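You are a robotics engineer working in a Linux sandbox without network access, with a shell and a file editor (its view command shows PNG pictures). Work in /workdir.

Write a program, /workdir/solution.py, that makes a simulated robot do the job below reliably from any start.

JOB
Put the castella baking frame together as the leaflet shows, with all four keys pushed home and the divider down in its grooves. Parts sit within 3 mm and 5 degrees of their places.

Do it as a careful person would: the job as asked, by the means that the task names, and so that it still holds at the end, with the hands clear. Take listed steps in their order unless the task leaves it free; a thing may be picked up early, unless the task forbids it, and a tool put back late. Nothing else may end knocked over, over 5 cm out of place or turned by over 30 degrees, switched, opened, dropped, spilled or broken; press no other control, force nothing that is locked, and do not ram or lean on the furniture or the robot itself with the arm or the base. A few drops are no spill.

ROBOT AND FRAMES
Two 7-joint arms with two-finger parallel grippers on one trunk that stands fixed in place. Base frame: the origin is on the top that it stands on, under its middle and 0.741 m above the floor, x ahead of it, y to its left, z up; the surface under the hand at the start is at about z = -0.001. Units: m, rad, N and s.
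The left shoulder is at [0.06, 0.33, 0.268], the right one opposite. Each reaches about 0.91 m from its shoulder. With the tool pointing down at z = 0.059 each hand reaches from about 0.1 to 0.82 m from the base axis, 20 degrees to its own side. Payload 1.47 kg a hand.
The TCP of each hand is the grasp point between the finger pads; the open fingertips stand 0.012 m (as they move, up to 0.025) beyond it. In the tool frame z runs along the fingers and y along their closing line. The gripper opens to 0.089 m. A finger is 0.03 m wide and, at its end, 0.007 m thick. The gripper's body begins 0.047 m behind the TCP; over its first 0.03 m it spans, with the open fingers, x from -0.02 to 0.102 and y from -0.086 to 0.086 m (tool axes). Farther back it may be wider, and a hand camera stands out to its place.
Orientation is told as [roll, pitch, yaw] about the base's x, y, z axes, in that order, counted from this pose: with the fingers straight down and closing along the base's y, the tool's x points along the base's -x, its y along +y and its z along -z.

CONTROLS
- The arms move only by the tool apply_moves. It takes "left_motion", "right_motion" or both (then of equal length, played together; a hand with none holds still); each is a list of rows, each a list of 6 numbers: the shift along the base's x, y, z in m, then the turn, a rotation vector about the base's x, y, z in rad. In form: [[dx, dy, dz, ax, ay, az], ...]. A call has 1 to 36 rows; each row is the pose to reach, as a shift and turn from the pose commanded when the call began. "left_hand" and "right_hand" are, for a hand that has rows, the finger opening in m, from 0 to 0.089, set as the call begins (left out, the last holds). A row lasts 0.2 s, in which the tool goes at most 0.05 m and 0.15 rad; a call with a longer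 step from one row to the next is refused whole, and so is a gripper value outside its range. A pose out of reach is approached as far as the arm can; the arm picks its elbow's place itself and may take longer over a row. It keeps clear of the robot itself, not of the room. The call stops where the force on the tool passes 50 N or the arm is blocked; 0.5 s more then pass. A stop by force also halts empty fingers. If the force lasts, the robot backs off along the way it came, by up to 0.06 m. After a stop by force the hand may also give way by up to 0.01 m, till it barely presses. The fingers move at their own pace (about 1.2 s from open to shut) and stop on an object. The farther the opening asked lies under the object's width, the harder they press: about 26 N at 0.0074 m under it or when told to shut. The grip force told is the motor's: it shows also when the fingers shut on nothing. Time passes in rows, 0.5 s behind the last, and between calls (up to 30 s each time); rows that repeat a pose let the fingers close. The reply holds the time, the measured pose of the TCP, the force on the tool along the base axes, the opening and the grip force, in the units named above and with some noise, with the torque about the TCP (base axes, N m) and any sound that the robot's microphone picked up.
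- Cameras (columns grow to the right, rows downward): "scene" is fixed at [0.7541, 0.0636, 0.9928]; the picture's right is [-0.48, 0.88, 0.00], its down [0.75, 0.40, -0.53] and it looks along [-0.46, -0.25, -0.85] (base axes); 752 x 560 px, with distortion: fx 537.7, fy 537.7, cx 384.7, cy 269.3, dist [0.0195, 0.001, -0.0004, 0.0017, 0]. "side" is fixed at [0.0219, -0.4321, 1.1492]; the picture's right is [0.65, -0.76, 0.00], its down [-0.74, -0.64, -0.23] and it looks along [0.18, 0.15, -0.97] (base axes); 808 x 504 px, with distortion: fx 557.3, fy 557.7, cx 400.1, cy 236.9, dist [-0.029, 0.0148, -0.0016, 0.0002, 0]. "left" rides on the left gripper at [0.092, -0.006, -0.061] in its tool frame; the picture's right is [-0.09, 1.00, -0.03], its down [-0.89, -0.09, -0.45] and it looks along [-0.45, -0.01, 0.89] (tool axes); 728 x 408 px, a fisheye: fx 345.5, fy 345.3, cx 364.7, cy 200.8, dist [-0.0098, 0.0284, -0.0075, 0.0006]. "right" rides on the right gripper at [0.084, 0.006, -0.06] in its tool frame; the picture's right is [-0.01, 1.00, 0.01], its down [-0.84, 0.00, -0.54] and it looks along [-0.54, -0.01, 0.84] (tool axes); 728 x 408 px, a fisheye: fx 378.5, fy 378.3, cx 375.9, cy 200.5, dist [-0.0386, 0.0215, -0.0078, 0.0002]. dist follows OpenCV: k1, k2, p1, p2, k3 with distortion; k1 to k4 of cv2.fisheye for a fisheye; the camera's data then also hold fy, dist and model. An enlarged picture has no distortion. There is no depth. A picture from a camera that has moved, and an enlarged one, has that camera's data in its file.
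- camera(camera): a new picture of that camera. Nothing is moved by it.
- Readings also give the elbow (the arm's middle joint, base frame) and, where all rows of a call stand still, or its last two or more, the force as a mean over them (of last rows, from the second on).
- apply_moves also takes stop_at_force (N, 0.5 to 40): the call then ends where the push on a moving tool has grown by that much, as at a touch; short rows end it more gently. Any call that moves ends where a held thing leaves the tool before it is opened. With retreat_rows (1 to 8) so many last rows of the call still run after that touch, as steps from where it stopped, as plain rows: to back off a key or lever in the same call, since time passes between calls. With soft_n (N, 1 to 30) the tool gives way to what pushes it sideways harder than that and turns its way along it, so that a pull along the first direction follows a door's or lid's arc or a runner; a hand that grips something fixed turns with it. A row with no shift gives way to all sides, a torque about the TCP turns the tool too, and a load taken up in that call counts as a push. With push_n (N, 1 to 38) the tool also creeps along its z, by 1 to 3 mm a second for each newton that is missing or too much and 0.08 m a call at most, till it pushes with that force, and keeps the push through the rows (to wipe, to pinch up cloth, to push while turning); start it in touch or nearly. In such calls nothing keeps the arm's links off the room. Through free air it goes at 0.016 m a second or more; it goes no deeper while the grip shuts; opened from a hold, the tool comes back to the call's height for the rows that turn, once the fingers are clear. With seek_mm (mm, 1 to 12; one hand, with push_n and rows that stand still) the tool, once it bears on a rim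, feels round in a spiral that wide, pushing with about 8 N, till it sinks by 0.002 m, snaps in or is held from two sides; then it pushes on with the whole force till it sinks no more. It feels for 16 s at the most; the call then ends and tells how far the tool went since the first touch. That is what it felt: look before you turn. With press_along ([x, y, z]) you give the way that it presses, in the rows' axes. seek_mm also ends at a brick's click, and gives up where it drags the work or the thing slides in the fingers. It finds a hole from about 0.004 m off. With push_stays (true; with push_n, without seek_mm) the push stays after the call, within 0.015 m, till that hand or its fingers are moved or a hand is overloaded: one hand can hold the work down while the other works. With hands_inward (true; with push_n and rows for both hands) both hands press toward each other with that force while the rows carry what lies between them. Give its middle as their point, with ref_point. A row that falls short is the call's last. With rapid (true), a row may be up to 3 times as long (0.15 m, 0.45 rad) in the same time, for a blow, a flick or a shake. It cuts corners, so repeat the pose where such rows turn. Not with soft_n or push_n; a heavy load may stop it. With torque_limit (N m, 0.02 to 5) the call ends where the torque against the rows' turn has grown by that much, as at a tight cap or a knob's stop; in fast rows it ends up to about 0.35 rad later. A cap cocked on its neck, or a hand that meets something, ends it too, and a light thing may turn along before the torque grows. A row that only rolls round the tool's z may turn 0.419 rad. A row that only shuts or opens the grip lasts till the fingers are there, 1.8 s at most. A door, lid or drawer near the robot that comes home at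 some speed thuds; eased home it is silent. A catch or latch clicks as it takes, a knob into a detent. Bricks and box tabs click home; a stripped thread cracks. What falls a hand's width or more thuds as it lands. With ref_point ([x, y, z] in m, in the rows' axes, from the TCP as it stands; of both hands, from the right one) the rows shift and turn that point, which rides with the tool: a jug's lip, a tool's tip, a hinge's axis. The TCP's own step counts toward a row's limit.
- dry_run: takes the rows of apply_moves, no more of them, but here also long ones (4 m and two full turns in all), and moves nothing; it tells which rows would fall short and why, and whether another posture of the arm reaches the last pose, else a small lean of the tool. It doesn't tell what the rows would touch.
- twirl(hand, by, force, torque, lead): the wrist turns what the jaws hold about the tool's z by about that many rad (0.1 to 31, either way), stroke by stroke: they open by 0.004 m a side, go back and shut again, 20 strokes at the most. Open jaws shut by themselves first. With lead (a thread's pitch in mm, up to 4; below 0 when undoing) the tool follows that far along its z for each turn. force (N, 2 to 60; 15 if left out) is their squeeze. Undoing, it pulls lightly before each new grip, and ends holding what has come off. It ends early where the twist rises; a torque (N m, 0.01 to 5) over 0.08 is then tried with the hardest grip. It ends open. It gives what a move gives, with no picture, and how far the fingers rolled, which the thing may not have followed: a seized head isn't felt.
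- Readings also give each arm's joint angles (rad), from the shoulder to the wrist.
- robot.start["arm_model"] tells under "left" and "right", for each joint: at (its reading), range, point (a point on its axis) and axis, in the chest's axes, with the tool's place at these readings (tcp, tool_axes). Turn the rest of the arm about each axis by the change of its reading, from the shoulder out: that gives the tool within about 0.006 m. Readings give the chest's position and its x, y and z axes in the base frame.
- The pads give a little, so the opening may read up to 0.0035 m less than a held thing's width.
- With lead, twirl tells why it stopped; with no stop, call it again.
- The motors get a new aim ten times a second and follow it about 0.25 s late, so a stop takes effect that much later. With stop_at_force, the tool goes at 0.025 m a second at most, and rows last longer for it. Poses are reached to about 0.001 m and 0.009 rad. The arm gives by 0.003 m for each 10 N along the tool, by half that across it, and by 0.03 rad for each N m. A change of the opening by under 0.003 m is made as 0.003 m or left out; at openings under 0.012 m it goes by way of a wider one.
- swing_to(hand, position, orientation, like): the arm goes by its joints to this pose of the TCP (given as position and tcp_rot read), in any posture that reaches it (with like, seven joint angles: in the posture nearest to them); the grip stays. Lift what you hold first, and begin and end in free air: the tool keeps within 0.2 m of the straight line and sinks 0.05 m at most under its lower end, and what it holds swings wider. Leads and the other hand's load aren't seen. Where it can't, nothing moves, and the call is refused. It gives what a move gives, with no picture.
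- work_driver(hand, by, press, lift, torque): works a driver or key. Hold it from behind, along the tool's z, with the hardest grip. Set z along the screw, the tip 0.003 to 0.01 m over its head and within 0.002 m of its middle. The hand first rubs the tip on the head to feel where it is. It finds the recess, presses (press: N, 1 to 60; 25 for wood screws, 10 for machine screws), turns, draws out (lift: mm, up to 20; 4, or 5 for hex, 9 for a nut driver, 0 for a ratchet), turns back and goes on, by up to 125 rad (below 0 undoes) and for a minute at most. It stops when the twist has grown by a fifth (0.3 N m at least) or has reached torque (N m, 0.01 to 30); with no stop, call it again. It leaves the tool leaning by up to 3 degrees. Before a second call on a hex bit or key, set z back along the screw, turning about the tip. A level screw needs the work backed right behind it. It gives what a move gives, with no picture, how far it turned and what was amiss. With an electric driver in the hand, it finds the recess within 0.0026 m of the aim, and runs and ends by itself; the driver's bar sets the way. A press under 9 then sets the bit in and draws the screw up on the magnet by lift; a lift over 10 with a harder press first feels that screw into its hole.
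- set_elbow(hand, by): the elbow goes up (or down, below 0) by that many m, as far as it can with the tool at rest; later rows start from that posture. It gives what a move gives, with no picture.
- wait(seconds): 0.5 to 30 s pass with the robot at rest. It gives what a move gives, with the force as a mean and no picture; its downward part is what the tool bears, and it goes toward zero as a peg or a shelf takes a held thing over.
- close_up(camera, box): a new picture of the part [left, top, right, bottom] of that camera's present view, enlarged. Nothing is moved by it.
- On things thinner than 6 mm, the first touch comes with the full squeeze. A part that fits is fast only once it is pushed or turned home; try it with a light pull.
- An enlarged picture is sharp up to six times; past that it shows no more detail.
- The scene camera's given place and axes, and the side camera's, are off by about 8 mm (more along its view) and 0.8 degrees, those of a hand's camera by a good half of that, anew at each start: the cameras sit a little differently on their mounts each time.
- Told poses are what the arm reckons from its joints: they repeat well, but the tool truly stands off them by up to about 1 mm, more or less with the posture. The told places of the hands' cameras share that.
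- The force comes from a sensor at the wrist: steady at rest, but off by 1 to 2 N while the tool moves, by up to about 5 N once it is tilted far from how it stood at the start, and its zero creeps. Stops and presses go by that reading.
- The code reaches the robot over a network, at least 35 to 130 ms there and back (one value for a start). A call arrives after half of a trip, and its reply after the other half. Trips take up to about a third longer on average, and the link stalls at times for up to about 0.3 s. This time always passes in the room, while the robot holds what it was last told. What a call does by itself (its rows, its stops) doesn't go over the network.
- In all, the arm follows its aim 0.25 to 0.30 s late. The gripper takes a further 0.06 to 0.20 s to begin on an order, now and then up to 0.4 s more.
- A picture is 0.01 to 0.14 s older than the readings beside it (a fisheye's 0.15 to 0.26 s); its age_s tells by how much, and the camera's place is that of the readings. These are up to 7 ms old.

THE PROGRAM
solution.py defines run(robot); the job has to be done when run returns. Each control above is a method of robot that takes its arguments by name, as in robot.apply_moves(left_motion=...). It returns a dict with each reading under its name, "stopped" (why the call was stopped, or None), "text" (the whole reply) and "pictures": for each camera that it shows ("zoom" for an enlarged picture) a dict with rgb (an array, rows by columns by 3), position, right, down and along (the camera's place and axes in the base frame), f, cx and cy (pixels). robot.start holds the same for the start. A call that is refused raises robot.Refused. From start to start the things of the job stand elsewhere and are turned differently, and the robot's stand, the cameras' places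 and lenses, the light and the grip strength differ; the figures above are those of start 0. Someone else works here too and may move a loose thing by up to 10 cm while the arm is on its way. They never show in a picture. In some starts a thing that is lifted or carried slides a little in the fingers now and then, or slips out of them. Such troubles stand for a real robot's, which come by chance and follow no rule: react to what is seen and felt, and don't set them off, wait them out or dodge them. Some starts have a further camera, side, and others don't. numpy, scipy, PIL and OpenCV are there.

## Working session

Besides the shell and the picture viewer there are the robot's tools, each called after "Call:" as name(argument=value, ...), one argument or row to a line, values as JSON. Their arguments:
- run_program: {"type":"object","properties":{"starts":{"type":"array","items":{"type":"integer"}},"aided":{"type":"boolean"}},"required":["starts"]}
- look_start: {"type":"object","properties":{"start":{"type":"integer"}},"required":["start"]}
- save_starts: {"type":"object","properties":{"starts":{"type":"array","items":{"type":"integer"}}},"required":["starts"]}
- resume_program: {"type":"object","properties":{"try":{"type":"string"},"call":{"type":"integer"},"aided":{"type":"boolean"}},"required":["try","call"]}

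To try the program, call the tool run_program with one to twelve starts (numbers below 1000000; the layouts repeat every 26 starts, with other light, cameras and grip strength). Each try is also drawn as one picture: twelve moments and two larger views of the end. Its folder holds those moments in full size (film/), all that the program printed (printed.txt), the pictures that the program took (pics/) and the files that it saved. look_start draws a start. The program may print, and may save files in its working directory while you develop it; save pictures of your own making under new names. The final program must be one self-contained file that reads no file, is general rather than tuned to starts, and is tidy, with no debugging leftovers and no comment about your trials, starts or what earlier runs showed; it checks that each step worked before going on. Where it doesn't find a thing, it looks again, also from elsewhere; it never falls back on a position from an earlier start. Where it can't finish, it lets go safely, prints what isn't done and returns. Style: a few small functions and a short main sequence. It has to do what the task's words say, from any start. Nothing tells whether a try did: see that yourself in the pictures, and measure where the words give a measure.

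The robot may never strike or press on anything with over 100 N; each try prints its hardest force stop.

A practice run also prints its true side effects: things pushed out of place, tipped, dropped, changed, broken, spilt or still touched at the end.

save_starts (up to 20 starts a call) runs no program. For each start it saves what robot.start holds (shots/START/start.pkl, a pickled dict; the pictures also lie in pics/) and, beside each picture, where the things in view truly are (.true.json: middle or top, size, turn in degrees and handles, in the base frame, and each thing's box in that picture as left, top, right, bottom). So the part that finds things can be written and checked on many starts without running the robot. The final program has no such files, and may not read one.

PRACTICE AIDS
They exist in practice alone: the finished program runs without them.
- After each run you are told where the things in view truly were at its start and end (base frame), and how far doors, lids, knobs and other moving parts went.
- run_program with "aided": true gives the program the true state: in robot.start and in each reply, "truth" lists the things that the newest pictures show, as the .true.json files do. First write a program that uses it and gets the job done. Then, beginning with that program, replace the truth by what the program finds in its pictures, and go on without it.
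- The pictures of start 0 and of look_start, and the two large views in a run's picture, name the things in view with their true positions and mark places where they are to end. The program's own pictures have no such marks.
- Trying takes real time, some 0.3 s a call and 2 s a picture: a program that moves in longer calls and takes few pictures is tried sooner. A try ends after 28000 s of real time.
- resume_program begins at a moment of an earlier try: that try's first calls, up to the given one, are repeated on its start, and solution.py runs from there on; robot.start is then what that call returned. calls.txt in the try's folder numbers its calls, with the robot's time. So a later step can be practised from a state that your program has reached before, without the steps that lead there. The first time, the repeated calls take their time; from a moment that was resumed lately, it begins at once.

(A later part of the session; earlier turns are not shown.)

```bash
cd /workdir && cat dev/p1_geometry.py dev/p2_views.py dev/p3_robot.py
```

```text
"""Puts the castella baking frame together: a side, both ends, the other side, four keys, the divider.

Parts are found by fitting their edges to the pictures, which also calibrates the cameras.
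Every move is checked beforehand against a box model of the arms and the bench, and every
step is checked afterwards by looking.
"""
import collections
import functools
import itertools

import cv2
import numpy as np
from scipy.spatial.transform import Rotation

X, Y, Z = np.eye(3)
NIL = np.zeros(3)
MM = 0.001
inv, norm = np.linalg.inv, np.linalg.norm


class Setback(Exception):
    """A step did not go as planned, so it has to be planned again from what is seen now."""


def attempt(step, *arguments):
    """The step's result, or None where it meets a setback."""
    try:
        return step(*arguments)
    except Setback:
        return None


# ---------------------------------------------------------------- poses and boxes

def unit(v):
    return v / (norm(v, axis=-1, keepdims=True) + 1e-12)


def dot(a, b):
    return np.einsum("...i,...i", a, b)


def pose(at=NIL, turn=NIL):
    """4 x 4 poses from places and rotation vectors."""
    turn = np.array(turn, float)
    T = np.zeros(np.broadcast_shapes(np.shape(at), turn.shape)[:-1] + (4, 4))
    T[..., :3, :3] = Rotation.from_rotvec(turn.reshape(-1, 3)).as_matrix().reshape(turn.shape + (3,))
    T[..., :3, 3], T[..., 3, 3] = at, 1
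    return T


def framed(at, x, y, z):
    """4 x 4 poses from places and axes."""
    top = np.stack(np.broadcast_arrays(x, y, z, at), -1)
    return np.concatenate([top, np.broadcast_to([0, 0, 0, 1.0], top.shape[:-2] + (1, 4))], -2)


def place(T):
    return T[..., :3, 3]


def axis(T, k):
    return T[..., :3, k]


def apply(T, points):
    return points @ T[..., :3, :3].swapaxes(-1, -2) + place(T)[..., None, :]


def moved(T, shift=NIL, turn=NIL):
    """T shifted, and turned about its own origin, in base axes."""
    result = pose(shift, turn) @ T
    result[..., :3, 3] = place(T) + shift
    return result


def plumb(T):
    """T, turned as little as it takes to set one of its axes upright."""
    k = np.argmax(abs(T[2, :3]))
    return moved(T, turn=Rotation.align_vectors([Z * np.sign(T[2, k])], [axis(T, k)])[0].as_rotvec())


def change(a, b):
    """The shift and turn that take pose a to the poses b."""
    turn = b[..., :3, :3] @ a[..., :3, :3].swapaxes(-1, -2)
    turn = Rotation.from_matrix(turn.reshape(-1, 3, 3)).as_rotvec().reshape(turn.shape[:-1])
    return np.concatenate([place(b) - place(a), turn], -1)


def near(a, b, shift, turn):
    way = change(a, b)
    return (norm(way[..., :3], axis=-1) < shift) & (norm(way[..., 3:], axis=-1) < turn)


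def line(a, b, step, turn=0.1):
    """Evenly spaced poses from a to b."""
    way = change(a, b)
    t = np.linspace(0, 1, 2 + int(max(norm(way[:3]) / step, norm(way[3:]) / turn)))[:, None]
    return moved(a, t * way[:3], t * way[3:])


def choices(*values):
    """Every combination of the values, as one column for each kind."""
    return [column.reshape(-1, 1) for column in np.meshgrid(*values)]


def boxes(*spans):
    """Boxes (three axes, middle, half sizes) from spans x0, x1, y0, y1, z0, z1 in mm."""
    spans = np.reshape(spans, (-1, 3, 2)) * MM
    axes = np.broadcast_to(np.eye(3), (len(spans), 3, 3))
    return np.concatenate([axes, spans.mean(2)[:, None], np.ptp(spans, axis=2)[:, None] / 2], 1)


def placed(T, solid, scale=1.0):
    """The boxes of a solid at each of the poses T."""
    result = (solid * np.c_[[1, 1, 1, scale, scale]]) @ T[..., None, :3, :3].swapaxes(-1, -2)
    result[..., 3, :] += place(T)[..., None, :]
    result[..., 4, :] = solid[:, 4] * scale
    return result


def grown(solid, margin):
    return solid + np.c_[[0, 0, 0, 0, margin]]


def covered(points, solid):
    """Which of the points lie in one of the boxes."""
    return sum(((abs((points - box[3]) @ box[:3].T) < box[4]).all(1) for box in solid), np.zeros(len(points))) > 0


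def separation(a, b):
    """How far apart boxes are, pair by pair, along their best separating axis."""
    a, b = (np.ascontiguousarray(np.moveaxis(c, 0, -1), np.float32) for c in (a, b))
    crossed = np.cross(a[:3, None], b[None, :3], axis=2).reshape((9,) + a.shape[1:])
    ways = np.ascontiguousarray(np.concatenate([a[:3], b[:3], crossed + 1e-4]))
    spokes = np.concatenate([a[:3] * a[4, :, None], b[:3] * b[4, :, None], a[3:4] - b[3:4]])
    spans = abs(np.einsum("win,kin->kwn", ways, spokes))
    return ((spans[6] - spans[:6].sum(0)) / norm(ways, axis=1)).max(0)


def gap(solids, others, enough=0.03):
    """The clearance, up to `enough`, between each of the solids and the other boxes."""
    own = solids.reshape(-1, 5, 3)
    reach, other_reach = (np.einsum("nki,nk->in", abs(c[:, :3]), c[:, 4]) for c in (own, others))
    i, j = np.nonzero(np.all([abs(own[:, 3, k, None] - others[:, 3, k]) < reach[k, :, None] + (other_reach[k] + enough)
                              for k in range(3)], 0))
    result = np.full(len(own), float(enough))
    for first in range(0, len(i), 2000):
        batch = slice(first, first + 2000)
        np.minimum.at(result, i[batch], separation(own[i[batch]], others[j[batch]]).astype(float))
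    return result.reshape(solids.shape[:-2]).min(-1)


def first_hit(eye, rays, solid):
    """How far each ray from the eye goes before it enters one of the boxes."""
    start = dot(solid[:, :3], (eye - solid[:, 3])[:, None]).astype(np.float32)
    half = (solid[:, 4] - 0.02 * MM).astype(np.float32)
    enter, leave = -np.inf, np.inf
    for k in range(3):
        pace = (1 / (rays @ solid[:, k].T + 1e-9)).astype(np.float32)
        middle, span = -start[:, k] * pace, half[:, k] * abs(pace)
        enter, leave = np.maximum(enter, middle - span), np.minimum(leave, middle + span)
    return np.where((enter < leave) & (enter > 0), enter, np.inf).min(1, initial=np.inf)


# ---------------------------------------------------------------- the parts' shapes

def ring(points):
    return list(zip(points, points[1:] + points[:1]))


def loft(*rings):
    """The edges of a solid that runs through these rings of points."""
    rails = [edge for a, b in zip(rings, rings[1:]) for edge in zip(a, b)]
    return ring(rings[0]) + ring(rings[-1]) + rails


def level_ring(x0, x1, y, z):
    return [(x0, -y, z), (x1, -y, z), (x1, y, z), (x0, y, z)]


def both_ends(edges):
    return edges + [[(-x, y, z) for x, y, z in edge] for edge in edges]


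class Shape:
    """A part at its nominal size, given in mm: x runs along it, y through it and z up."""

    def __init__(self, name, edges, bulk, solid=None, alike=(), similar=(), spacing=7, bevel=0, holes=()):
        self.name, self.holes = name, np.reshape(holes, (-1, 1)) * MM * X
        self.bulk = boxes(*bulk)                    # its outline; the first box is the one to grip
        self.solid = boxes(*(solid or bulk))        # with its holes
        self.half = (abs(self.bulk[:, 3]) + self.bulk[:, 4]).max(0)
        self.alike = pose(turn=np.pi * np.array([NIL, *alike]))         # half turns that change nothing
        self.similar = pose(turn=np.pi * np.array([NIL, *similar]))     # half turns that change little
        points, tangents = [], []
        for a, b in np.array(edges, float):
            count = max(2 + 2 * bevel, round(norm(b - a) / spacing))
            points += [a + (b - a) * (k + 1) / (count + 1) for k in range(count)]
            tangents += [unit(b - a)] * count
        self.points, self.tangents = np.array(points) * MM, np.array(tangents)
        self.bevels = bevel * MM * (abs(self.points - self.bulk[0, 3]) < self.bulk[0, 4] + 1e-6).all(1)
        around = unit(np.array(list(itertools.product((-2, -0.7, 0.7, 2), repeat=3))))
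        self.inward = unit(self.contains(self.points[:, None] + 2.5 * MM * around) @ around)
        cloud = np.random.default_rng(0).uniform(-1, 1, (400, 3)) * self.half
        self.inside = cloud[self.contains(cloud, MM)][:48]

    def contains(self, points, margin=0.0):
        return (abs(points[..., None, :] - self.solid[:, 3]) < self.solid[:, 4] - margin).all(-1).any(-1)


def side_shape():
    outline = [(-133, -9), (133, -9), (133, 9), (5.6, 9), (5.6, 3.1), (-5.6, 3.1), (-5.6, 9), (-133, 9)]
    mortise = [(90.25, -15.8), (109.75, -15.8), (109.75, 15.8), (90.25, 15.8)]
    edges = loft(*([(x, y, z) for x, y in outline] for z in (-35, 35)))
    edges += both_ends(loft(*([(x, y, z) for x, z in mortise] for y in (-9, 9))))
    solid = [(-6, 6, -9, 3.1, -35, 35)]
    for s in (-1, 1):
        solid += [(5.6 * s, 90.25 * s, -9, 9, -35, 35), (109.75 * s, 133 * s, -9, 9, -35, 35),
                  (90 * s, 110 * s, -9, 9, 15.8, 35), (90 * s, 110 * s, -9, 9, -35, -15.8)]
    return Shape("long side", edges, [(-133, 133, -9, 9, -35, 35)], solid, alike=[Y], similar=[Z])


def end_shape():
    def section(x, y, z):
        return [(x, -y, -z), (x, y, -z), (x, y, z), (x, -y, z)]

    edges = loft(section(99.5, 9, 15.2), section(103.5, 7, 13.2))[4:]
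    for s in (-1, 1):
        edges += ring(level_ring(72.4, 84, 4.35, 15.2 * s)) + [[(55, -9, 35 * s), (55, 9, 35 * s)]]
        for y in (-9, 9):
            steps = [(0, y, 35 * s), (55, y, 35 * s), (55, y, 15.2 * s), (99.5, y, 15.2 * s)]
            edges += list(zip(steps, steps[1:]))
    body = (-55, 55, -9, 9, -35, 35)
    solid = [body] + [(-99.5 - 2 * c, 99.5 + 2 * c, c - 9, 9 - c, c - 15.2, 15.2 - c) for c in (0, 1, 2)]
    return Shape("short end", both_ends(edges), [body, (-103.5, 103.5, -9, 9, -15.2, 15.2)], solid,
                 alike=[X, Y, Z], spacing=5, holes=(-78, 78))


def divider_shape():
    rings = [level_ring(c - 60.8, 60.8 - c, 5 - c, z) for c, z in ((1.2, -35), (0, -32), (0, 32), (1.2, 35))]
    solid = [(-60.8, 60.8, -5, 5, -32, 32), (-59.6, 59.6, -3.8, 3.8, -35, 35)]
    return Shape("divider", loft(*rings[1:3]) + ring(rings[0]) + ring(rings[3]), [(-60.8, 60.8, -5, 5, -35, 35)],
                 solid, alike=[X, Y, Z], spacing=6)


def key_shape():
    """The shank is flush with the head on the -x side, which goes against the frame."""
    head, shank = (-11, 11, -7, 7, -2.3, 42.9), (-11, -1, -4, 4, -42.9, -2.3)
    edges = loft(level_ring(-11, 11, 7, -2.3), level_ring(-11, 11, 7, 42.9))
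    edges += loft(level_ring(-11, -1, 4, -2.7), level_ring(-11, -1, 4, -18),
                  level_ring(-11, -4.1, 4, -38.5), level_ring(-10, -5, 2.85, -42.9))[4:]
    solid = [head, (-11, -1, -4, 4, -18, -2), (-11, -2.6, -4, 4, -28, -2), (-11, -4.1, -4, 4, -38.5, -2),
             (-10, -5, -2.85, 2.85, -42.9, -2)]
    return Shape("key", edges, [head, shank], solid, similar=[Z], spacing=3, bevel=1)


def holder_shape():
    edges = loft(level_ring(-119, 119, 14.2, -19.5), level_ring(-119, 119, 14.2, 24.2))
    block = (-119, 119, -14.2, 14.2, -19.5, 24)
    return Shape("key holder", edges, [block, (-125, 125, -31, 31, -24, -18)], [block], alike=[Z],
                 holes=(-90, -30, 30, 90))


SIDE, END, DIVIDER, KEY, HOLDER = side_shape(), end_shape(), divider_shape(), key_shape(), holder_shape()
from p1_geometry import *


# ---------------------------------------------------------------- cameras and pictures

class Camera:
    """What has been learnt about one camera: how it sits off its told pose, and its colour cast."""

    def __init__(self, name):
        self.name, self.error, self.tint = name, np.zeros(6), None

    def nudge(self, by):
        self.error = self.error + by


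class View:
    """One picture, with the boxes of the robot and of the parts as they stood when it was taken."""

    def __init__(self, camera, picture, screens):
        self.camera, self.lens, self.error = camera, picture, np.zeros(6)
        rough = framed(*(np.array(picture[k], float) for k in ("position", "right", "down", "along")))
        self.told = pose(place(rough), Rotation.from_matrix(rough[:3, :3]).as_rotvec())
        self.screens = screens
        self.focal = np.array([picture["f"], picture.get("fy", picture["f"])])
        self.middle = np.array([picture["cx"], picture["cy"]]) - 0.5
        self.rgb = cv2.GaussianBlur(picture["rgb"].astype(np.float32), (0, 0), 0.7)
        self.size = np.array(self.rgb.shape[1::-1])
        level = np.log(cv2.GaussianBlur(self.rgb, (0, 0), 0.8) + 8)
        self.tone = np.dstack([level[..., :2] - level[..., 1:], level[..., 1]])
        self.wood = self.redwood = None

    @property
    def T(self):
        return moved(self.told @ pose(*self.camera.error.reshape(2, 3)), *self.error.reshape(2, 3))

    def nudge(self, by):
        self.error = self.error + by

    def radius(self, angle):
        """How far from the picture's middle a ray at this angle to the lens axis lands."""
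        k = self.lens.get("dist", np.zeros(5))
        if self.lens.get("model") == "fisheye":
            return angle * np.polyval([k[3], k[2], k[1], k[0], 1], angle * angle)
        return np.tan(angle) * np.polyval([k[4], k[1], k[0], 1], np.tan(angle) ** 2)

    def project(self, points):
        """The pixels of these points, and which of them are in the picture."""
        T = self.T.astype(points.dtype)
        local = (points - place(T)) @ T[:3, :3]
        off = np.hypot(local[..., 0], local[..., 1]) + 1e-12
        angle = np.arctan2(off, local[..., 2])
        flat = local[..., :2] * (self.radius(np.minimum(angle, 1.1)) / off)[..., None]
        if self.lens.get("model") == "radial":
            skew = np.array(self.lens["dist"][3:1:-1])
            flat = flat * (1 + 2 * flat @ skew)[..., None] + skew * dot(flat, flat)[..., None]
        pixels = flat * self.focal + self.middle
        return pixels, (angle < 0.98) & (pixels > 1).all(-1) & (pixels < self.size - 2).all(-1)

    def rays(self, step):
        """The direction of every step-th pixel."""
        pixels = np.dstack(np.meshgrid(*(np.arange(step // 2, n, step) for n in self.size)))
        flat, angles = (pixels - self.middle) / self.focal, np.linspace(0, 1.1, 100)
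        angle = np.interp(norm(flat, axis=2), self.radius(angles), angles)[..., None]
        return np.dstack([unit(flat) * np.sin(angle), np.cos(angle)]) @ self.T[:3, :3].T

    def sees(self, points, solid=boxes()):
        """Which of the points are in the picture and hidden neither by the robot nor by the solid."""
        seen, eye = self.project(points)[1], place(self.T)
        rays = points[seen] - eye
        seen[seen] = first_hit(eye, unit(rays), np.concatenate([self.screens, solid])) > norm(rays, axis=1) - MM
        return seen

    def mark_wood(self, board_points):
        """Rates each pixel from 0 to 1 as wood, and as the keys' dark red wood, by its tone against the board's."""
        tones = sample(self.tone, self.project(board_points[self.sees(board_points)])[0])
        if self.camera.tint is None and len(tones) > len(board_points) / 5:
            self.camera.tint = np.median(tones[tones[:, 0] < np.percentile(tones[:, 0], 30) + 0.08], 0)
        tone = self.tone - (self.neutral() + [-0.1, 0.21, -0.5] if self.camera.tint is None else self.camera.tint)
< truncated lines 344-504 >
...oint's limit."""
        angles, heel = self.joints(T), place(T) - self.length * axis(T, 2) - self.shoulder
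        within = (angles > JOINT_RANGE[0] - leeway) & (angles < JOINT_RANGE[1] + leeway)
        return within.all(-1) & (norm(heel[..., :2], axis=-1) > 0.19 - leeway / 4)

    def body(self, T, angles, opening):
        """The boxes of fingers, gripper and arm."""
        links = self.links(angles)
        return np.concatenate([placed(T, np.concatenate([fingers(opening), PALM]))]
                              + [placed(links[joint], limb) for joint, limb in self.limbs.items()], -3)


class Hand(Arm):
    """One arm's readings and moves."""

    def __init__(self, cell, name):
        self.cell, self.name = cell, name
        self.load = self.hold = self.width = self.loose_width = None
        super().__init__(cell.reply, name, self.T)
        self.aim, self.parked = self.T, self.column
        self.bracket = inv(self.T) @ View(None, cell.reply["pictures"][name], None).told

    def reading(self, what):
        return np.array(self.cell.reply[f"{self.name}_{what}"], float)

    @property
    def T(self):
        return pose(self.reading("position"), Rotation.from_euler("xyz", self.reading("tcp_rot")).as_rotvec()) @ DOWN

    @property
    def angles(self):
        return self.reading("joint angles")

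    @property
    def opening(self):
        return float(self.reading("grip_width"))

    @property
    def other(self):
        return next(hand for hand in self.cell.hands if hand is not self)

    def standing(self):
        return self.body(self.T, self.angles, self.opening)

    def room(self, T, opening, obstacles, carried=None, angles=None):
        """The clearance at these tool poses; carried are boxes in the tool frame."""
        body = self.body(T, self.joints(T) if angles is None else angles, opening)
        others = np.concatenate([obstacles, self.cell.furniture, self.cell.ground, TRUNK, self.other.column])
        room = np.minimum(gap(body, others), gap(body[..., :-3, :, :], self.column))
        if carried is not None:
            room = np.minimum(room, gap(placed(T, carried), np.concatenate([others, self.column])))
        return room

    def present_room(self, T, angles=None, sway=0.0):
        """The clearance at these tool poses for the hand and its load, with all else as it stands."""
        cell = self.cell
        obstacles = np.concatenate([cell.bulk(p for p in cell.parts if p is not self.load), self.other.standing()])
        carried = grown(placed(self.hold, self.load.shape.bulk, cell.scale), sway) if self.load else None
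        return self.room(T, self.opening, grown(obstacles, sway), carried, angles)

    def route(self, goal):
        """The poses to go through on a clear way to the goal: up as far as needed, across and down."""
        ends = np.array([self.aim, goal])
        slack = min(self.present_room(self.aim), 0) - 2 * MM, 0
        headroom = RISES[np.cumprod(self.reaches(moved(ends[:, None], Z * RISES[1:, None]), 0.15), 1).sum(1)]

        @functools.cache
        def raised(height):
            rises = (height - place(ends)[:, 2]).clip(0, headroom)
            tops = moved(ends, Z * rises[:, None])
            angles = np.where([[rises[0] > 0], [True]], self.joints(tops), self.angles)
            clear = all(self.present_room(line(*pair, 0.01)).min() > least for *pair, least in zip(ends, tops, slack))
            return tops, angles, self.present_room(tops, angles).min() if clear else -1

        for margin, (tuck, sweep, share), height in itertools.product((0.008, 0.0005), DETOURS, place(ends)[:, 2].min() + RISES):
            tops, (first, last), room = raised(height)
            middle = first + np.r_[sweep, [share] * 6] * (last - first)
            middle[1:6] += abs(tuck) * ((TUCKED if tuck > 0 else STRETCHED) - middle)[1:6]
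            stops = [first, middle, last] if tuck or sweep != share or abs(last[0] - first[0]) > 1.1 else [first, last]
            angles = np.concatenate([np.linspace(a, b, 48 // (len(stops) - 1)) for a, b in zip(stops, stops[1:])])
            if room > margin and self.present_room(self.tool_at(angles), angles, 0.003 + margin / 2).min() > margin:
                return [tops[0], *map(self.tool_at, stops[1:-1]), tops[1]]
        raise Setback(f"the {self.name} hand has no clear way")

    def find_way(self, goal):
        """A route to the goal; where there is none, an idle other hand makes way and this one edges out of its corner."""
        route = attempt(self.route, goal)
        if not route and not self.other.load:
            self.other.park()
            route = attempt(self.route, goal)
        if not route and self.present_room(self.aim) > -0.008:
            steps = moved(self.aim, np.hstack(choices((0, -0.025, 0.025), (0, -0.025, 0.025), 0.025)))
            self.glide(steps[np.argmax(self.present_room(steps) + self.reaches(steps, 0.12))], stop_at_force=6)
        return route or self.route(goal)

    def travel(self, goal):
        """Takes the hand, and what it holds, through free air to the goal."""
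        def arrives(move, T, **options):
            move = self.glide if near(self.aim, T, 0.03, 0.15) else move
            return near(self.aim, T, 0.3 * MM, 0.003) or not move(T, **options) and near(self.T, T, 0.005, 0.05)

        if not self.reaches(goal, 0.12):
            raise Setback(f"the {self.name} hand cannot reach its goal")
        for _ in range(2):
            top, *swings = self.find_way(goal)
            if (arrives(self.glide, top) and all(arrives(self.swing, T) for T in swings)
                    and arrives(self.glide, goal, stop_at_force=7)):
                return
            self.aim = self.T
            note("ASTRAY", self.cell.reply["stopped"], self.angles, self.reading("ft_force"))
            if self.cell.reply["stopped"] or norm(self.reading("ft_force")) > 9:
                self.back_off()
                break
        raise Setback(f"the {self.name} hand did not arrive")

    def back_off(self):
        """Gets away from what stopped a move: if that was the wall, it gets a wider berth from now on."""
        wall = self.cell.furniture[1:]
        if "blocked" in str(self.cell.reply["stopped"]) and (room := gap(self.standing(), wall, 0.05)) < 0.05:
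            wall[:] = grown(wall, max(room, 0) + 0.01)
            self.leave_wall()
        self.glide(moved(self.aim, 0.04 * Z), stop_at_force=10)

    def swing(self, goal):
        """Goes to the goal by the joints; a way that is refused is taken in halves."""
        angles, orientation = self.joints(goal), Rotation.from_matrix((goal @ DOWN)[:3, :3]).as_euler("xyz")
        try:
            reply = self.cell.robot.swing_to(hand=self.name, position=place(goal).tolist(),
                                             orientation=orientation.tolist(), like=angles.tolist())
        except self.cell.robot.Refused:
            note("REFUSED", self.name, self.angles, angles, place(self.T), place(goal))
            if near(self.T, goal, 0.1, 0.45):
                return self.glide(goal)
            return self.swing(self.tool_at((self.angles + angles) / 2)) or self.swing(goal)
        return self.take_reply(reply, goal)

    def glide(self, goal, step=0.025, pause=0, opening=None, **options):
        """Goes straight to the goal and stays for `pause` rows; returns why it stopped early, if it did."""
        step = max(step, norm(place(goal) - place(self.aim)) / (MOST_ROWS - 1 - pause))
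        rows = change(self.aim, line(self.aim, goal, step)[1:]).tolist()
        options[f"{self.name}_motion"] = rows + rows[-1:] * pause
        if opening is not None:
            options[f"{self.name}_hand"] = float(min(opening, WIDEST))
        return self.take_reply(self.cell.robot.apply_moves(**options), goal)

    def set_opening(self, opening):
        self.glide(self.aim, opening=opening)

    def take_reply(self, reply, goal):
        self.cell.reply, stopped = reply, reply["stopped"]
        self.aim = self.T if stopped else goal
        for hand in self.cell.hands:
            if hand.load:
                hand.check_load(lost=hand is self and "left the tool" in str(stopped))
        return stopped

    def check_load(self, lost=False):
        """Moves the load along with the hand, if the fingers still have it."""
        part = self.load
        way = change(part.T, self.T @ self.hold) * ([1, 1, 0, 0, 0, 1] if part.resting else 1)
        part.T = moved(part.T, way[:3], way[3:])
        if lost or self.opening < self.width - 0.004:
            self.load = None
            raise Setback(f"a {part.shape.name} slipped out of the {self.name} hand")

    def leave_wall(self):
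        """Turns the arm, by as little as it takes, out of the room that is set aside for the wall."""
        postures = np.array([self.angles, self.joints(self.aim)])
        if gap(self.body(self.tool_at(postures), postures, self.opening), self.cell.furniture[1:]).min() < 0.008:
            turns = np.c_[sorted(np.linspace(-1.2, 1.2, 49), key=abs)] * Z
            tools = pose(self.shoulder + 0.03 * Z, turns) @ pose(-self.shoulder) @ self.aim
            self.swing(tools[self.present_room(tools).clip(max=0.015).argmax()])

    def park(self):
        """Folds the arm and turns it as far out of the way as there is room."""
        sweep, stretch, spin = np.meshgrid(np.arange(0.8, -1.1, -0.2), (0, 0.25, 0.5, 0.75), (0, -2, -1, 1, 2), indexing="ij")
        spots = self.tool_at(TUCKED + np.stack([sweep, stretch, 0 * spin, -stretch, 0 * spin, 0 * spin, spin], -1))
        room = self.room(spots, WIDEST, boxes()).min(2).clip(max=0.014)
        free = room.max(1) > 0.005
        for k in free.argmax() + np.flatnonzero(np.cumprod(free[free.argmax():]))[::-1]:
            spot = spots[k, room[k].argmax(), 0]
            if near(self.aim, spot, 0.01, 0.1):
                break
            if attempt(self.route, spot):
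                self.travel(spot)
                break
        self.parked = grown(claimed(self.standing()), 0.008)


class Cell:
    """The robot and all that is known of the bench in front of it."""

    def __init__(self, robot):
        self.robot, self.reply = robot, robot.start
        self.hands = [Hand(self, "left"), Hand(self, "right")]
        self.cameras = {name: Camera(name) for name in robot.start["pictures"]}
        self.parts, self.base, self.site, self.calibrated = [], None, boxes(), False
        self.rng, self.unrest = np.random.default_rng(0), 0.0
        self.scale, self.level = 1.0, 0.006
        self.board, self.board_half, self.furniture = None, None, None

    def find_bench(self, views):
        """Finds the board, and sets room aside for the leaflet beside it and for the wall behind that."""
        board, self.board_half = find_board(views, self.level)
        self.board = max((board, moved(board, turn=np.pi * Z)), key=lambda T: print_beside(T, views))
        wall = placed(self.board, boxes((-350, -140, 378, 600, 0, 1500), (-350, 250, 520, 600, 0, 1500)))
        leaflet = placed(self.board @ pose(0.178 * Y, -0.52 * X), boxes((-252, 252, 0, 35, -20, 297)))
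        self.furniture = np.concatenate([leaflet, wall])
        for view in views:
            self.mark_wood(view)
        for hand in self.hands:
            hand.leave_wall()

    @property
    def ground(self):
        x, y = self.board_half / MM
        return placed(moved(self.board, Z * (self.level - self.board[2, 3])),
                      boxes((-x, x, -y, y, -50, 0), (-3000, 3000, -3000, 3000, -500, -11.5)))

    def nudge(self, by):
        self.level, self.scale = self.level + by[0], self.scale + by[1]

    def settled(self, shape, T):
        """The poses T, raised or lowered to rest on the board; an upright key rests in its holder."""
        height = abs(T[..., 2, :3]) @ shape.half + 0.0067 * (shape is KEY) * (T[..., 2, 2] > 0.99)
        return moved(T, Z * (self.level + self.scale * height - T[..., 2, 3])[..., None])

    def on_board(self, points, margin=0.0):
        return (abs(apply(inv(self.board), points)[..., :2]) < self.board_half - margin).all(-1)

    def bulk(self, parts):
        return np.concatenate([boxes()] + [placed(p.T, p.shape.bulk, self.scale) for p in parts])

    def solid(self, parts):
        return np.concatenate([boxes()] + [placed(p.T, p.shape.solid, self.scale) for p in parts])

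    def of(self, shape):
        return [part for part in self.parts if part.shape is shape]

    def view(self, name, picture):
        screens = [TRUNK]
        for hand in self.hands:
            screens += [hand.column, placed(hand.T, fingers(hand.opening)) if hand.name == name else hand.standing()]
        view = View(self.cameras[name], picture, np.concatenate(screens))
        if self.board is not None:
            self.mark_wood(view)
        return view

    def mark_wood(self, view):
        spots = np.random.default_rng(0).uniform(-0.9, 0.9, (600, 3)) * np.r_[self.board_half, 0]
        view.mark_wood(apply(self.board, spots))

    def picture(self, name):
        return self.view(name, self.robot.camera(camera=name)["pictures"][name])


def aim_camera(hand, target, distance, dislike, lowest=0.0):
    """Points the camera at the target from the free place that dislike(joint angles, camera poses) rates lowest."""
    slants, headings, rolls, far = np.meshgrid(np.radians([0, 15, 30, 45, 60]), np.radians(np.arange(0, 360, 22.5)),
                                               np.radians(np.arange(0, 360, 22.5)), [1, 1.25, 1.6, 2.1])
    turns = [pose(turn=a.reshape(-1, 1) * k) for a, k in ((headings, Z), (np.pi + slants, Y), (rolls, Z))]
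    eyes = pose(target) @ turns[0] @ turns[1] @ turns[2] @ pose(-Z * distance * far.reshape(-1, 1))
    tools = eyes @ inv(hand.bracket)
    lean = np.arccos(-tools[:, 2, 2].clip(-1, 1))
    usable = hand.reaches(tools) & (lean < 0.8) & (tools[:, 2, 3] > lowest)
    cost = dislike(hand.joints(tools[usable]), eyes[usable]) + (0.6 * lean + 1.5 * far.ravel())[usable]
    tools = tools[usable][np.argsort(cost)[:np.isfinite(cost).sum()]]
    for first in range(0, len(tools), 40):
        batch = tools[first:first + 40]
        for tool in batch[hand.present_room(batch) > 0.022][:1]:
            if attempt(hand.route, tool):
                hand.travel(tool)
                return True
    return False


def scan(hand, targets, distance, lowest):
    """Pictures of the targets, with the wrist turned further for each, from steep and from slanted in turn."""
    views, spins = [], np.linspace(2.4, -2.4, len(targets)) * (1 if hand.angles[6] > 0 else -1)
    for target, spin, slant in zip(targets, spins, itertools.cycle((0.0, 0.7))):
        def dislike(angles, eyes):
            return abs(angles[:, 6] - spin) + 1.5 * abs(np.arccos(-eyes[:, 2, 2].clip(-1, 1)) - slant)

        if aim_camera(hand, target, distance, dislike, lowest):
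            views.append(hand.cell.picture(hand.name))
    return views
```

```bash
cd /workdir && sed -n 72,140p dev/p2_views.py && sed -n 1,100p dev/p3_robot.py
```

```text
    def mark_wood(self, board_points):
        """Rates each pixel from 0 to 1 as wood, and as the keys' dark red wood, by its tone against the board's."""
        tones = sample(self.tone, self.project(board_points[self.sees(board_points)])[0])
        if self.camera.tint is None and len(tones) > len(board_points) / 5:
            self.camera.tint = np.median(tones[tones[:, 0] < np.percentile(tones[:, 0], 30) + 0.08], 0)
        tone = self.tone - (self.neutral() + [-0.1, 0.21, -0.5] if self.camera.tint is None else self.camera.tint)
        self.wood = np.clip((tone @ [1, 0.45, 0] - 0.09) / 0.14, 0, 1).astype(np.float32)
        self.redwood = np.clip((tone @ [1, -0.3, -0.2] - 0.42) / 0.2, 0, 1).astype(np.float32) * self.wood

    def hidden(self):
        """The pixels that the robot covers."""
        rays = self.rays(8)
        hidden = np.isfinite(first_hit(place(self.T), rays.reshape(-1, 3), grown(self.screens, MM)))
        return cv2.resize(hidden.reshape(rays.shape[:2]).astype(np.float32), self.size)

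    @property
    def maybe_wood(self):
        return np.maximum(self.wood, self.hidden)

    def neutral(self):
        """The tone of the brighter grey things in the picture."""
        pale = self.tone[(norm(self.tone[..., :2] - [0.03, 0.05], axis=2) < 0.2) & (self.rgb.max(2) < 250)]
        blue = pale @ [0, -1, 1]
        return np.median(pale[blue >= np.percentile(blue, 75)], 0) if len(pale) else np.array([0, 0, 5.0])

    def green(self):
        tone = cv2.GaussianBlur(self.tone, (0, 0), 1.5) - self.neutral()
        return (tone @ [-2, 1, 0] > 0.2) & (tone[..., 0] < -0.02)


def sample(image, pixels):
    """The image's values at the nearest pixels."""
    column, row = np.moveaxis(np.rint(pixels).astype(int), -1, 0)
    return image[row.clip(0, image.shape[0] - 1), column.clip(0, image.shape[1] - 1)]


def find_board(views, level):
    """The pose of the green board's top, with x along it, and its half length and width."""
    cell = 0.005
    grid = np.dstack(np.broadcast_arrays(*np.meshgrid(np.arange(-0.2, 1.2, cell), np.arange(-1, 1, cell)), level))
    votes, looks = np.zeros((2,) + grid.shape[:2])
    for view in views:
        seen = view.sees(grid.reshape(-1, 3)).reshape(looks.shape)
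        looks += seen
        votes += seen & sample(view.green(), view.project(grid)[0])
    mask = cv2.morphologyEx((votes > looks / 3.5).astype(np.uint8), cv2.MORPH_OPEN, np.ones((5, 5)))
    count, labels = cv2.connectedComponents(cv2.dilate(mask, np.ones((13, 13))))
    if count < 2:
        raise Setback("the board is not in sight")
    cells = np.argwhere((labels == np.bincount(labels[mask > 0]).argmax()) & (mask > 0))
    points = grid[tuple(cells.T)]
    frames = pose(turn=Z * np.radians(np.arange(0, 180, 0.5))[:, None])
    spans = np.percentile(apply(inv(frames), points), [0.5, 99.5], axis=1)
    best = np.argmin(spans[1, :, 1] - spans[0, :, 1])
    return frames[best] @ pose(spans[:, best].mean(0)), np.ptp(spans[:, best, :2], axis=0) / 2 / 0.99


def print_beside(board, views):
    """How much black print on a pale ground the pictures show along the board's +y edge."""
    along, up = np.random.default_rng(0).uniform(0, 1, (2, 3000))
    points = apply(board, np.c_[0.36 * along - 0.18, 0.205 + 0.11 * up, 0.03 + 0.19 * up])
    marks = []
    for view in views:
        grey, patch = np.log(view.rgb[..., 1] + 8), np.ones((9, 9))
        ink = (cv2.morphologyEx(grey, cv2.MORPH_BLACKHAT, patch) > 0.25) & (cv2.dilate(grey, patch) > np.percentile(grey, 60))
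        marks.append(sample(ink, view.project(points[view.sees(points)])[0]))
    return np.concatenate(marks + [[0]]).mean()
from p2_views import *


# ---------------------------------------------------------------- the robot and the bench

WIDEST = 0.089
MOST_ROWS = 36
RISES = np.array([0, 15, 30, 45, 60, 80, 100, 120, 150, 190, 240, 300, 360]) * MM
PALM = boxes((-24, 24, -46, 46, -85, -47), (-38, 38, -48, 48, -205, -85), (20, 104, -22, 22, -115, -47),
             (-68, -30, -18, 18, -127, -81))
TRUNK = boxes((-110, 55, -65, 65, 0, 135), (-75, 25, -40, 40, 0, 1200))
JOINT_RANGE = np.array([[-2.2, -0.85, -1, 0.75, -1.9, 0.35, -2.93], [2.2, 1.6, 1, 2.95, 1.9, 2.2, 2.93]])
TUCKED, STRETCHED = np.array([[0, -0.62, 0, 2.19, 0, 1.57, 0], [0, 0.1, 0, 1.47, 0, 1.57, 0]])
# Ways round: how far the arm folds (or stretches) at a stop on the way, and how much of its sweep and of the rest is done.
DETOURS = [(0, 0.5, 0.5), (0.3, 0.5, 0.5), (0.6, 0.5, 0.5), (1, 0.5, 0.5), (1, 0.15, 0.15), (1, 0.85, 0.85),
           (0, 0.5, 1), (0, 0.5, 0), (0.6, 0.7, 1), (0.6, 0.3, 0), (-0.5, 0.5, 0.5), (-1, 0.5, 0.5)]
DOWN = pose(turn=np.pi * Y)


def fingertip(opening):
    """How far the fingertips stand beyond the TCP."""
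    return np.sqrt(0.055 ** 2 - (opening / 2 - 0.009) ** 2) - 0.030


def fingers(opening):
    """The fingers' pads, backs and knuckles as boxes in the tool frame."""
    y, z = opening / 2 / MM, fingertip(opening) / MM
    pieces = (15, 6, 0, 43), (8, 10.5, 5, 43), (13, 22, 42, 56), (13, 42, 54, 80)
    return boxes(*((-x, x, s * y, s * (y + thick), z - root, z - tip) for x, thick, tip, root in pieces for s in (-1, 1)))


def claimed(body):
    """The room that the other arm keeps out of: an arm's boxes, with a wide berth on the shoulder's bulging side."""
    return np.concatenate([body[:-1], placed(pose(-0.015 * body[-1, 1]), grown(body[-1:], 0.02))])


class Part:
    def __init__(self, shape, T, resting=True):
        self.shape, self.T, self.resting = shape, T, resting

    @property
    def fallen(self):
        return abs(self.T[2, 2]) < 0.7

    def nudge(self, by):
        self.T = moved(self.T, by[:3], by[3:])


class Arm:
    """The joints and links of one arm, which always works with its elbow up."""

    def __init__(self, start, name, tool):
        model = start["arm_model"][name]
        chest = framed(np.array(start["chest position"]), *np.array(start["chest axes"]))
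        self.points, self.axes = apply(chest, np.array(model["point"])), unit(np.array(model["axis"]) @ chest[:3, :3].T)
        self.zero, self.tool, self.sense = np.array(model["at"]), tool, np.sign(self.axes[0, 2])
        self.shoulder, _, elbow, wrist, _, flange = self.points[1:]
        self.upper, self.fore = norm(elbow - self.shoulder), norm(wrist - elbow)
        self.kinks = np.arccos(abs(dot(self.axes[[2, 4]], unit(np.array([elbow - self.shoulder, wrist - elbow])))))
        self.length = dot(place(tool) - wrist, axis(tool, 2))
        heel = place(tool) - self.length * axis(tool, 2)
        self.crank = norm(heel - wrist)
        self.column = placed(pose(self.shoulder), boxes((-65, 65, -65, 65, -270, -60)))
        self.limbs = {}
        for joint, a, b, hinge, inner, outer, thick in ((5, wrist, heel, 5, 52, 52, 50), (3, elbow, wrist, 3, 58, 108, 55),
                                                        (2, self.shoulder, elbow, 3, 102, 60, 58)):
            x, y = unit(b - a), -self.sense * self.axes[hinge]
            limb = boxes((-thick, norm(b - a) / MM + 45, -inner, outer, -thick, thick))
            self.limbs[joint] = placed(framed(a, x, y, np.cross(x, y)), limb)

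    def joints(self, T):
        """The joint angles at these tool poses."""
        z = axis(T, 2)
        wrist = heel = place(T) - self.length * z - self.shoulder
        for _ in range(8):
            out, span = unit(wrist * [1, 1, 0]), norm(wrist, axis=-1).clip(0.06, self.upper + self.fore - 1e-6)
            slope = np.arctan2(dot(wrist, out), wrist[..., 2])
            upper = slope - self.kinks[0] - np.arccos((self.upper ** 2 + span ** 2 - self.fore ** 2) / (2 * self.upper * span))
            fore = slope + self.kinks[1] + np.arccos((self.fore ** 2 + span ** 2 - self.upper ** 2) / (2 * self.fore * span))
            forearm = out * np.sin(fore)[..., None] + Z * np.cos(fore)[..., None]
            hinge = unit(np.cross(forearm, z))
            crank = np.cross(z, hinge)
            wrist = heel - self.crank * crank
        across = np.cross(Z, out)
        return np.stack([self.sense * np.arctan2(out[..., 1], out[..., 0]), upper, 0 * upper, fore - upper,
                         self.sense * np.arctan2(dot(np.cross(across, hinge), forearm), dot(across, hinge)),
                         np.arccos(dot(forearm, z).clip(-1, 1)),
                         self.sense * np.arctan2(-dot(crank, axis(T, 1)), dot(crank, axis(T, 0)))], -1)

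    def links(self, angles):
        """How each link has moved, at these joint angles, from where it was at the start."""
        turns = pose(self.points, (angles - self.zero)[..., None] * self.axes) @ pose(-self.points)
        return list(itertools.accumulate(np.moveaxis(turns, -3, 0), np.matmul))

    def tool_at(self, angles):
        return self.links(angles)[-1] @ self.tool

    def reaches(self, T, leeway=0.0):
        """Which tool poses the arm takes without being stretched, cramped or near a joint's limit."""
        angles, heel = self.joints(T), place(T) - self.length * axis(T, 2) - self.shoulder
```

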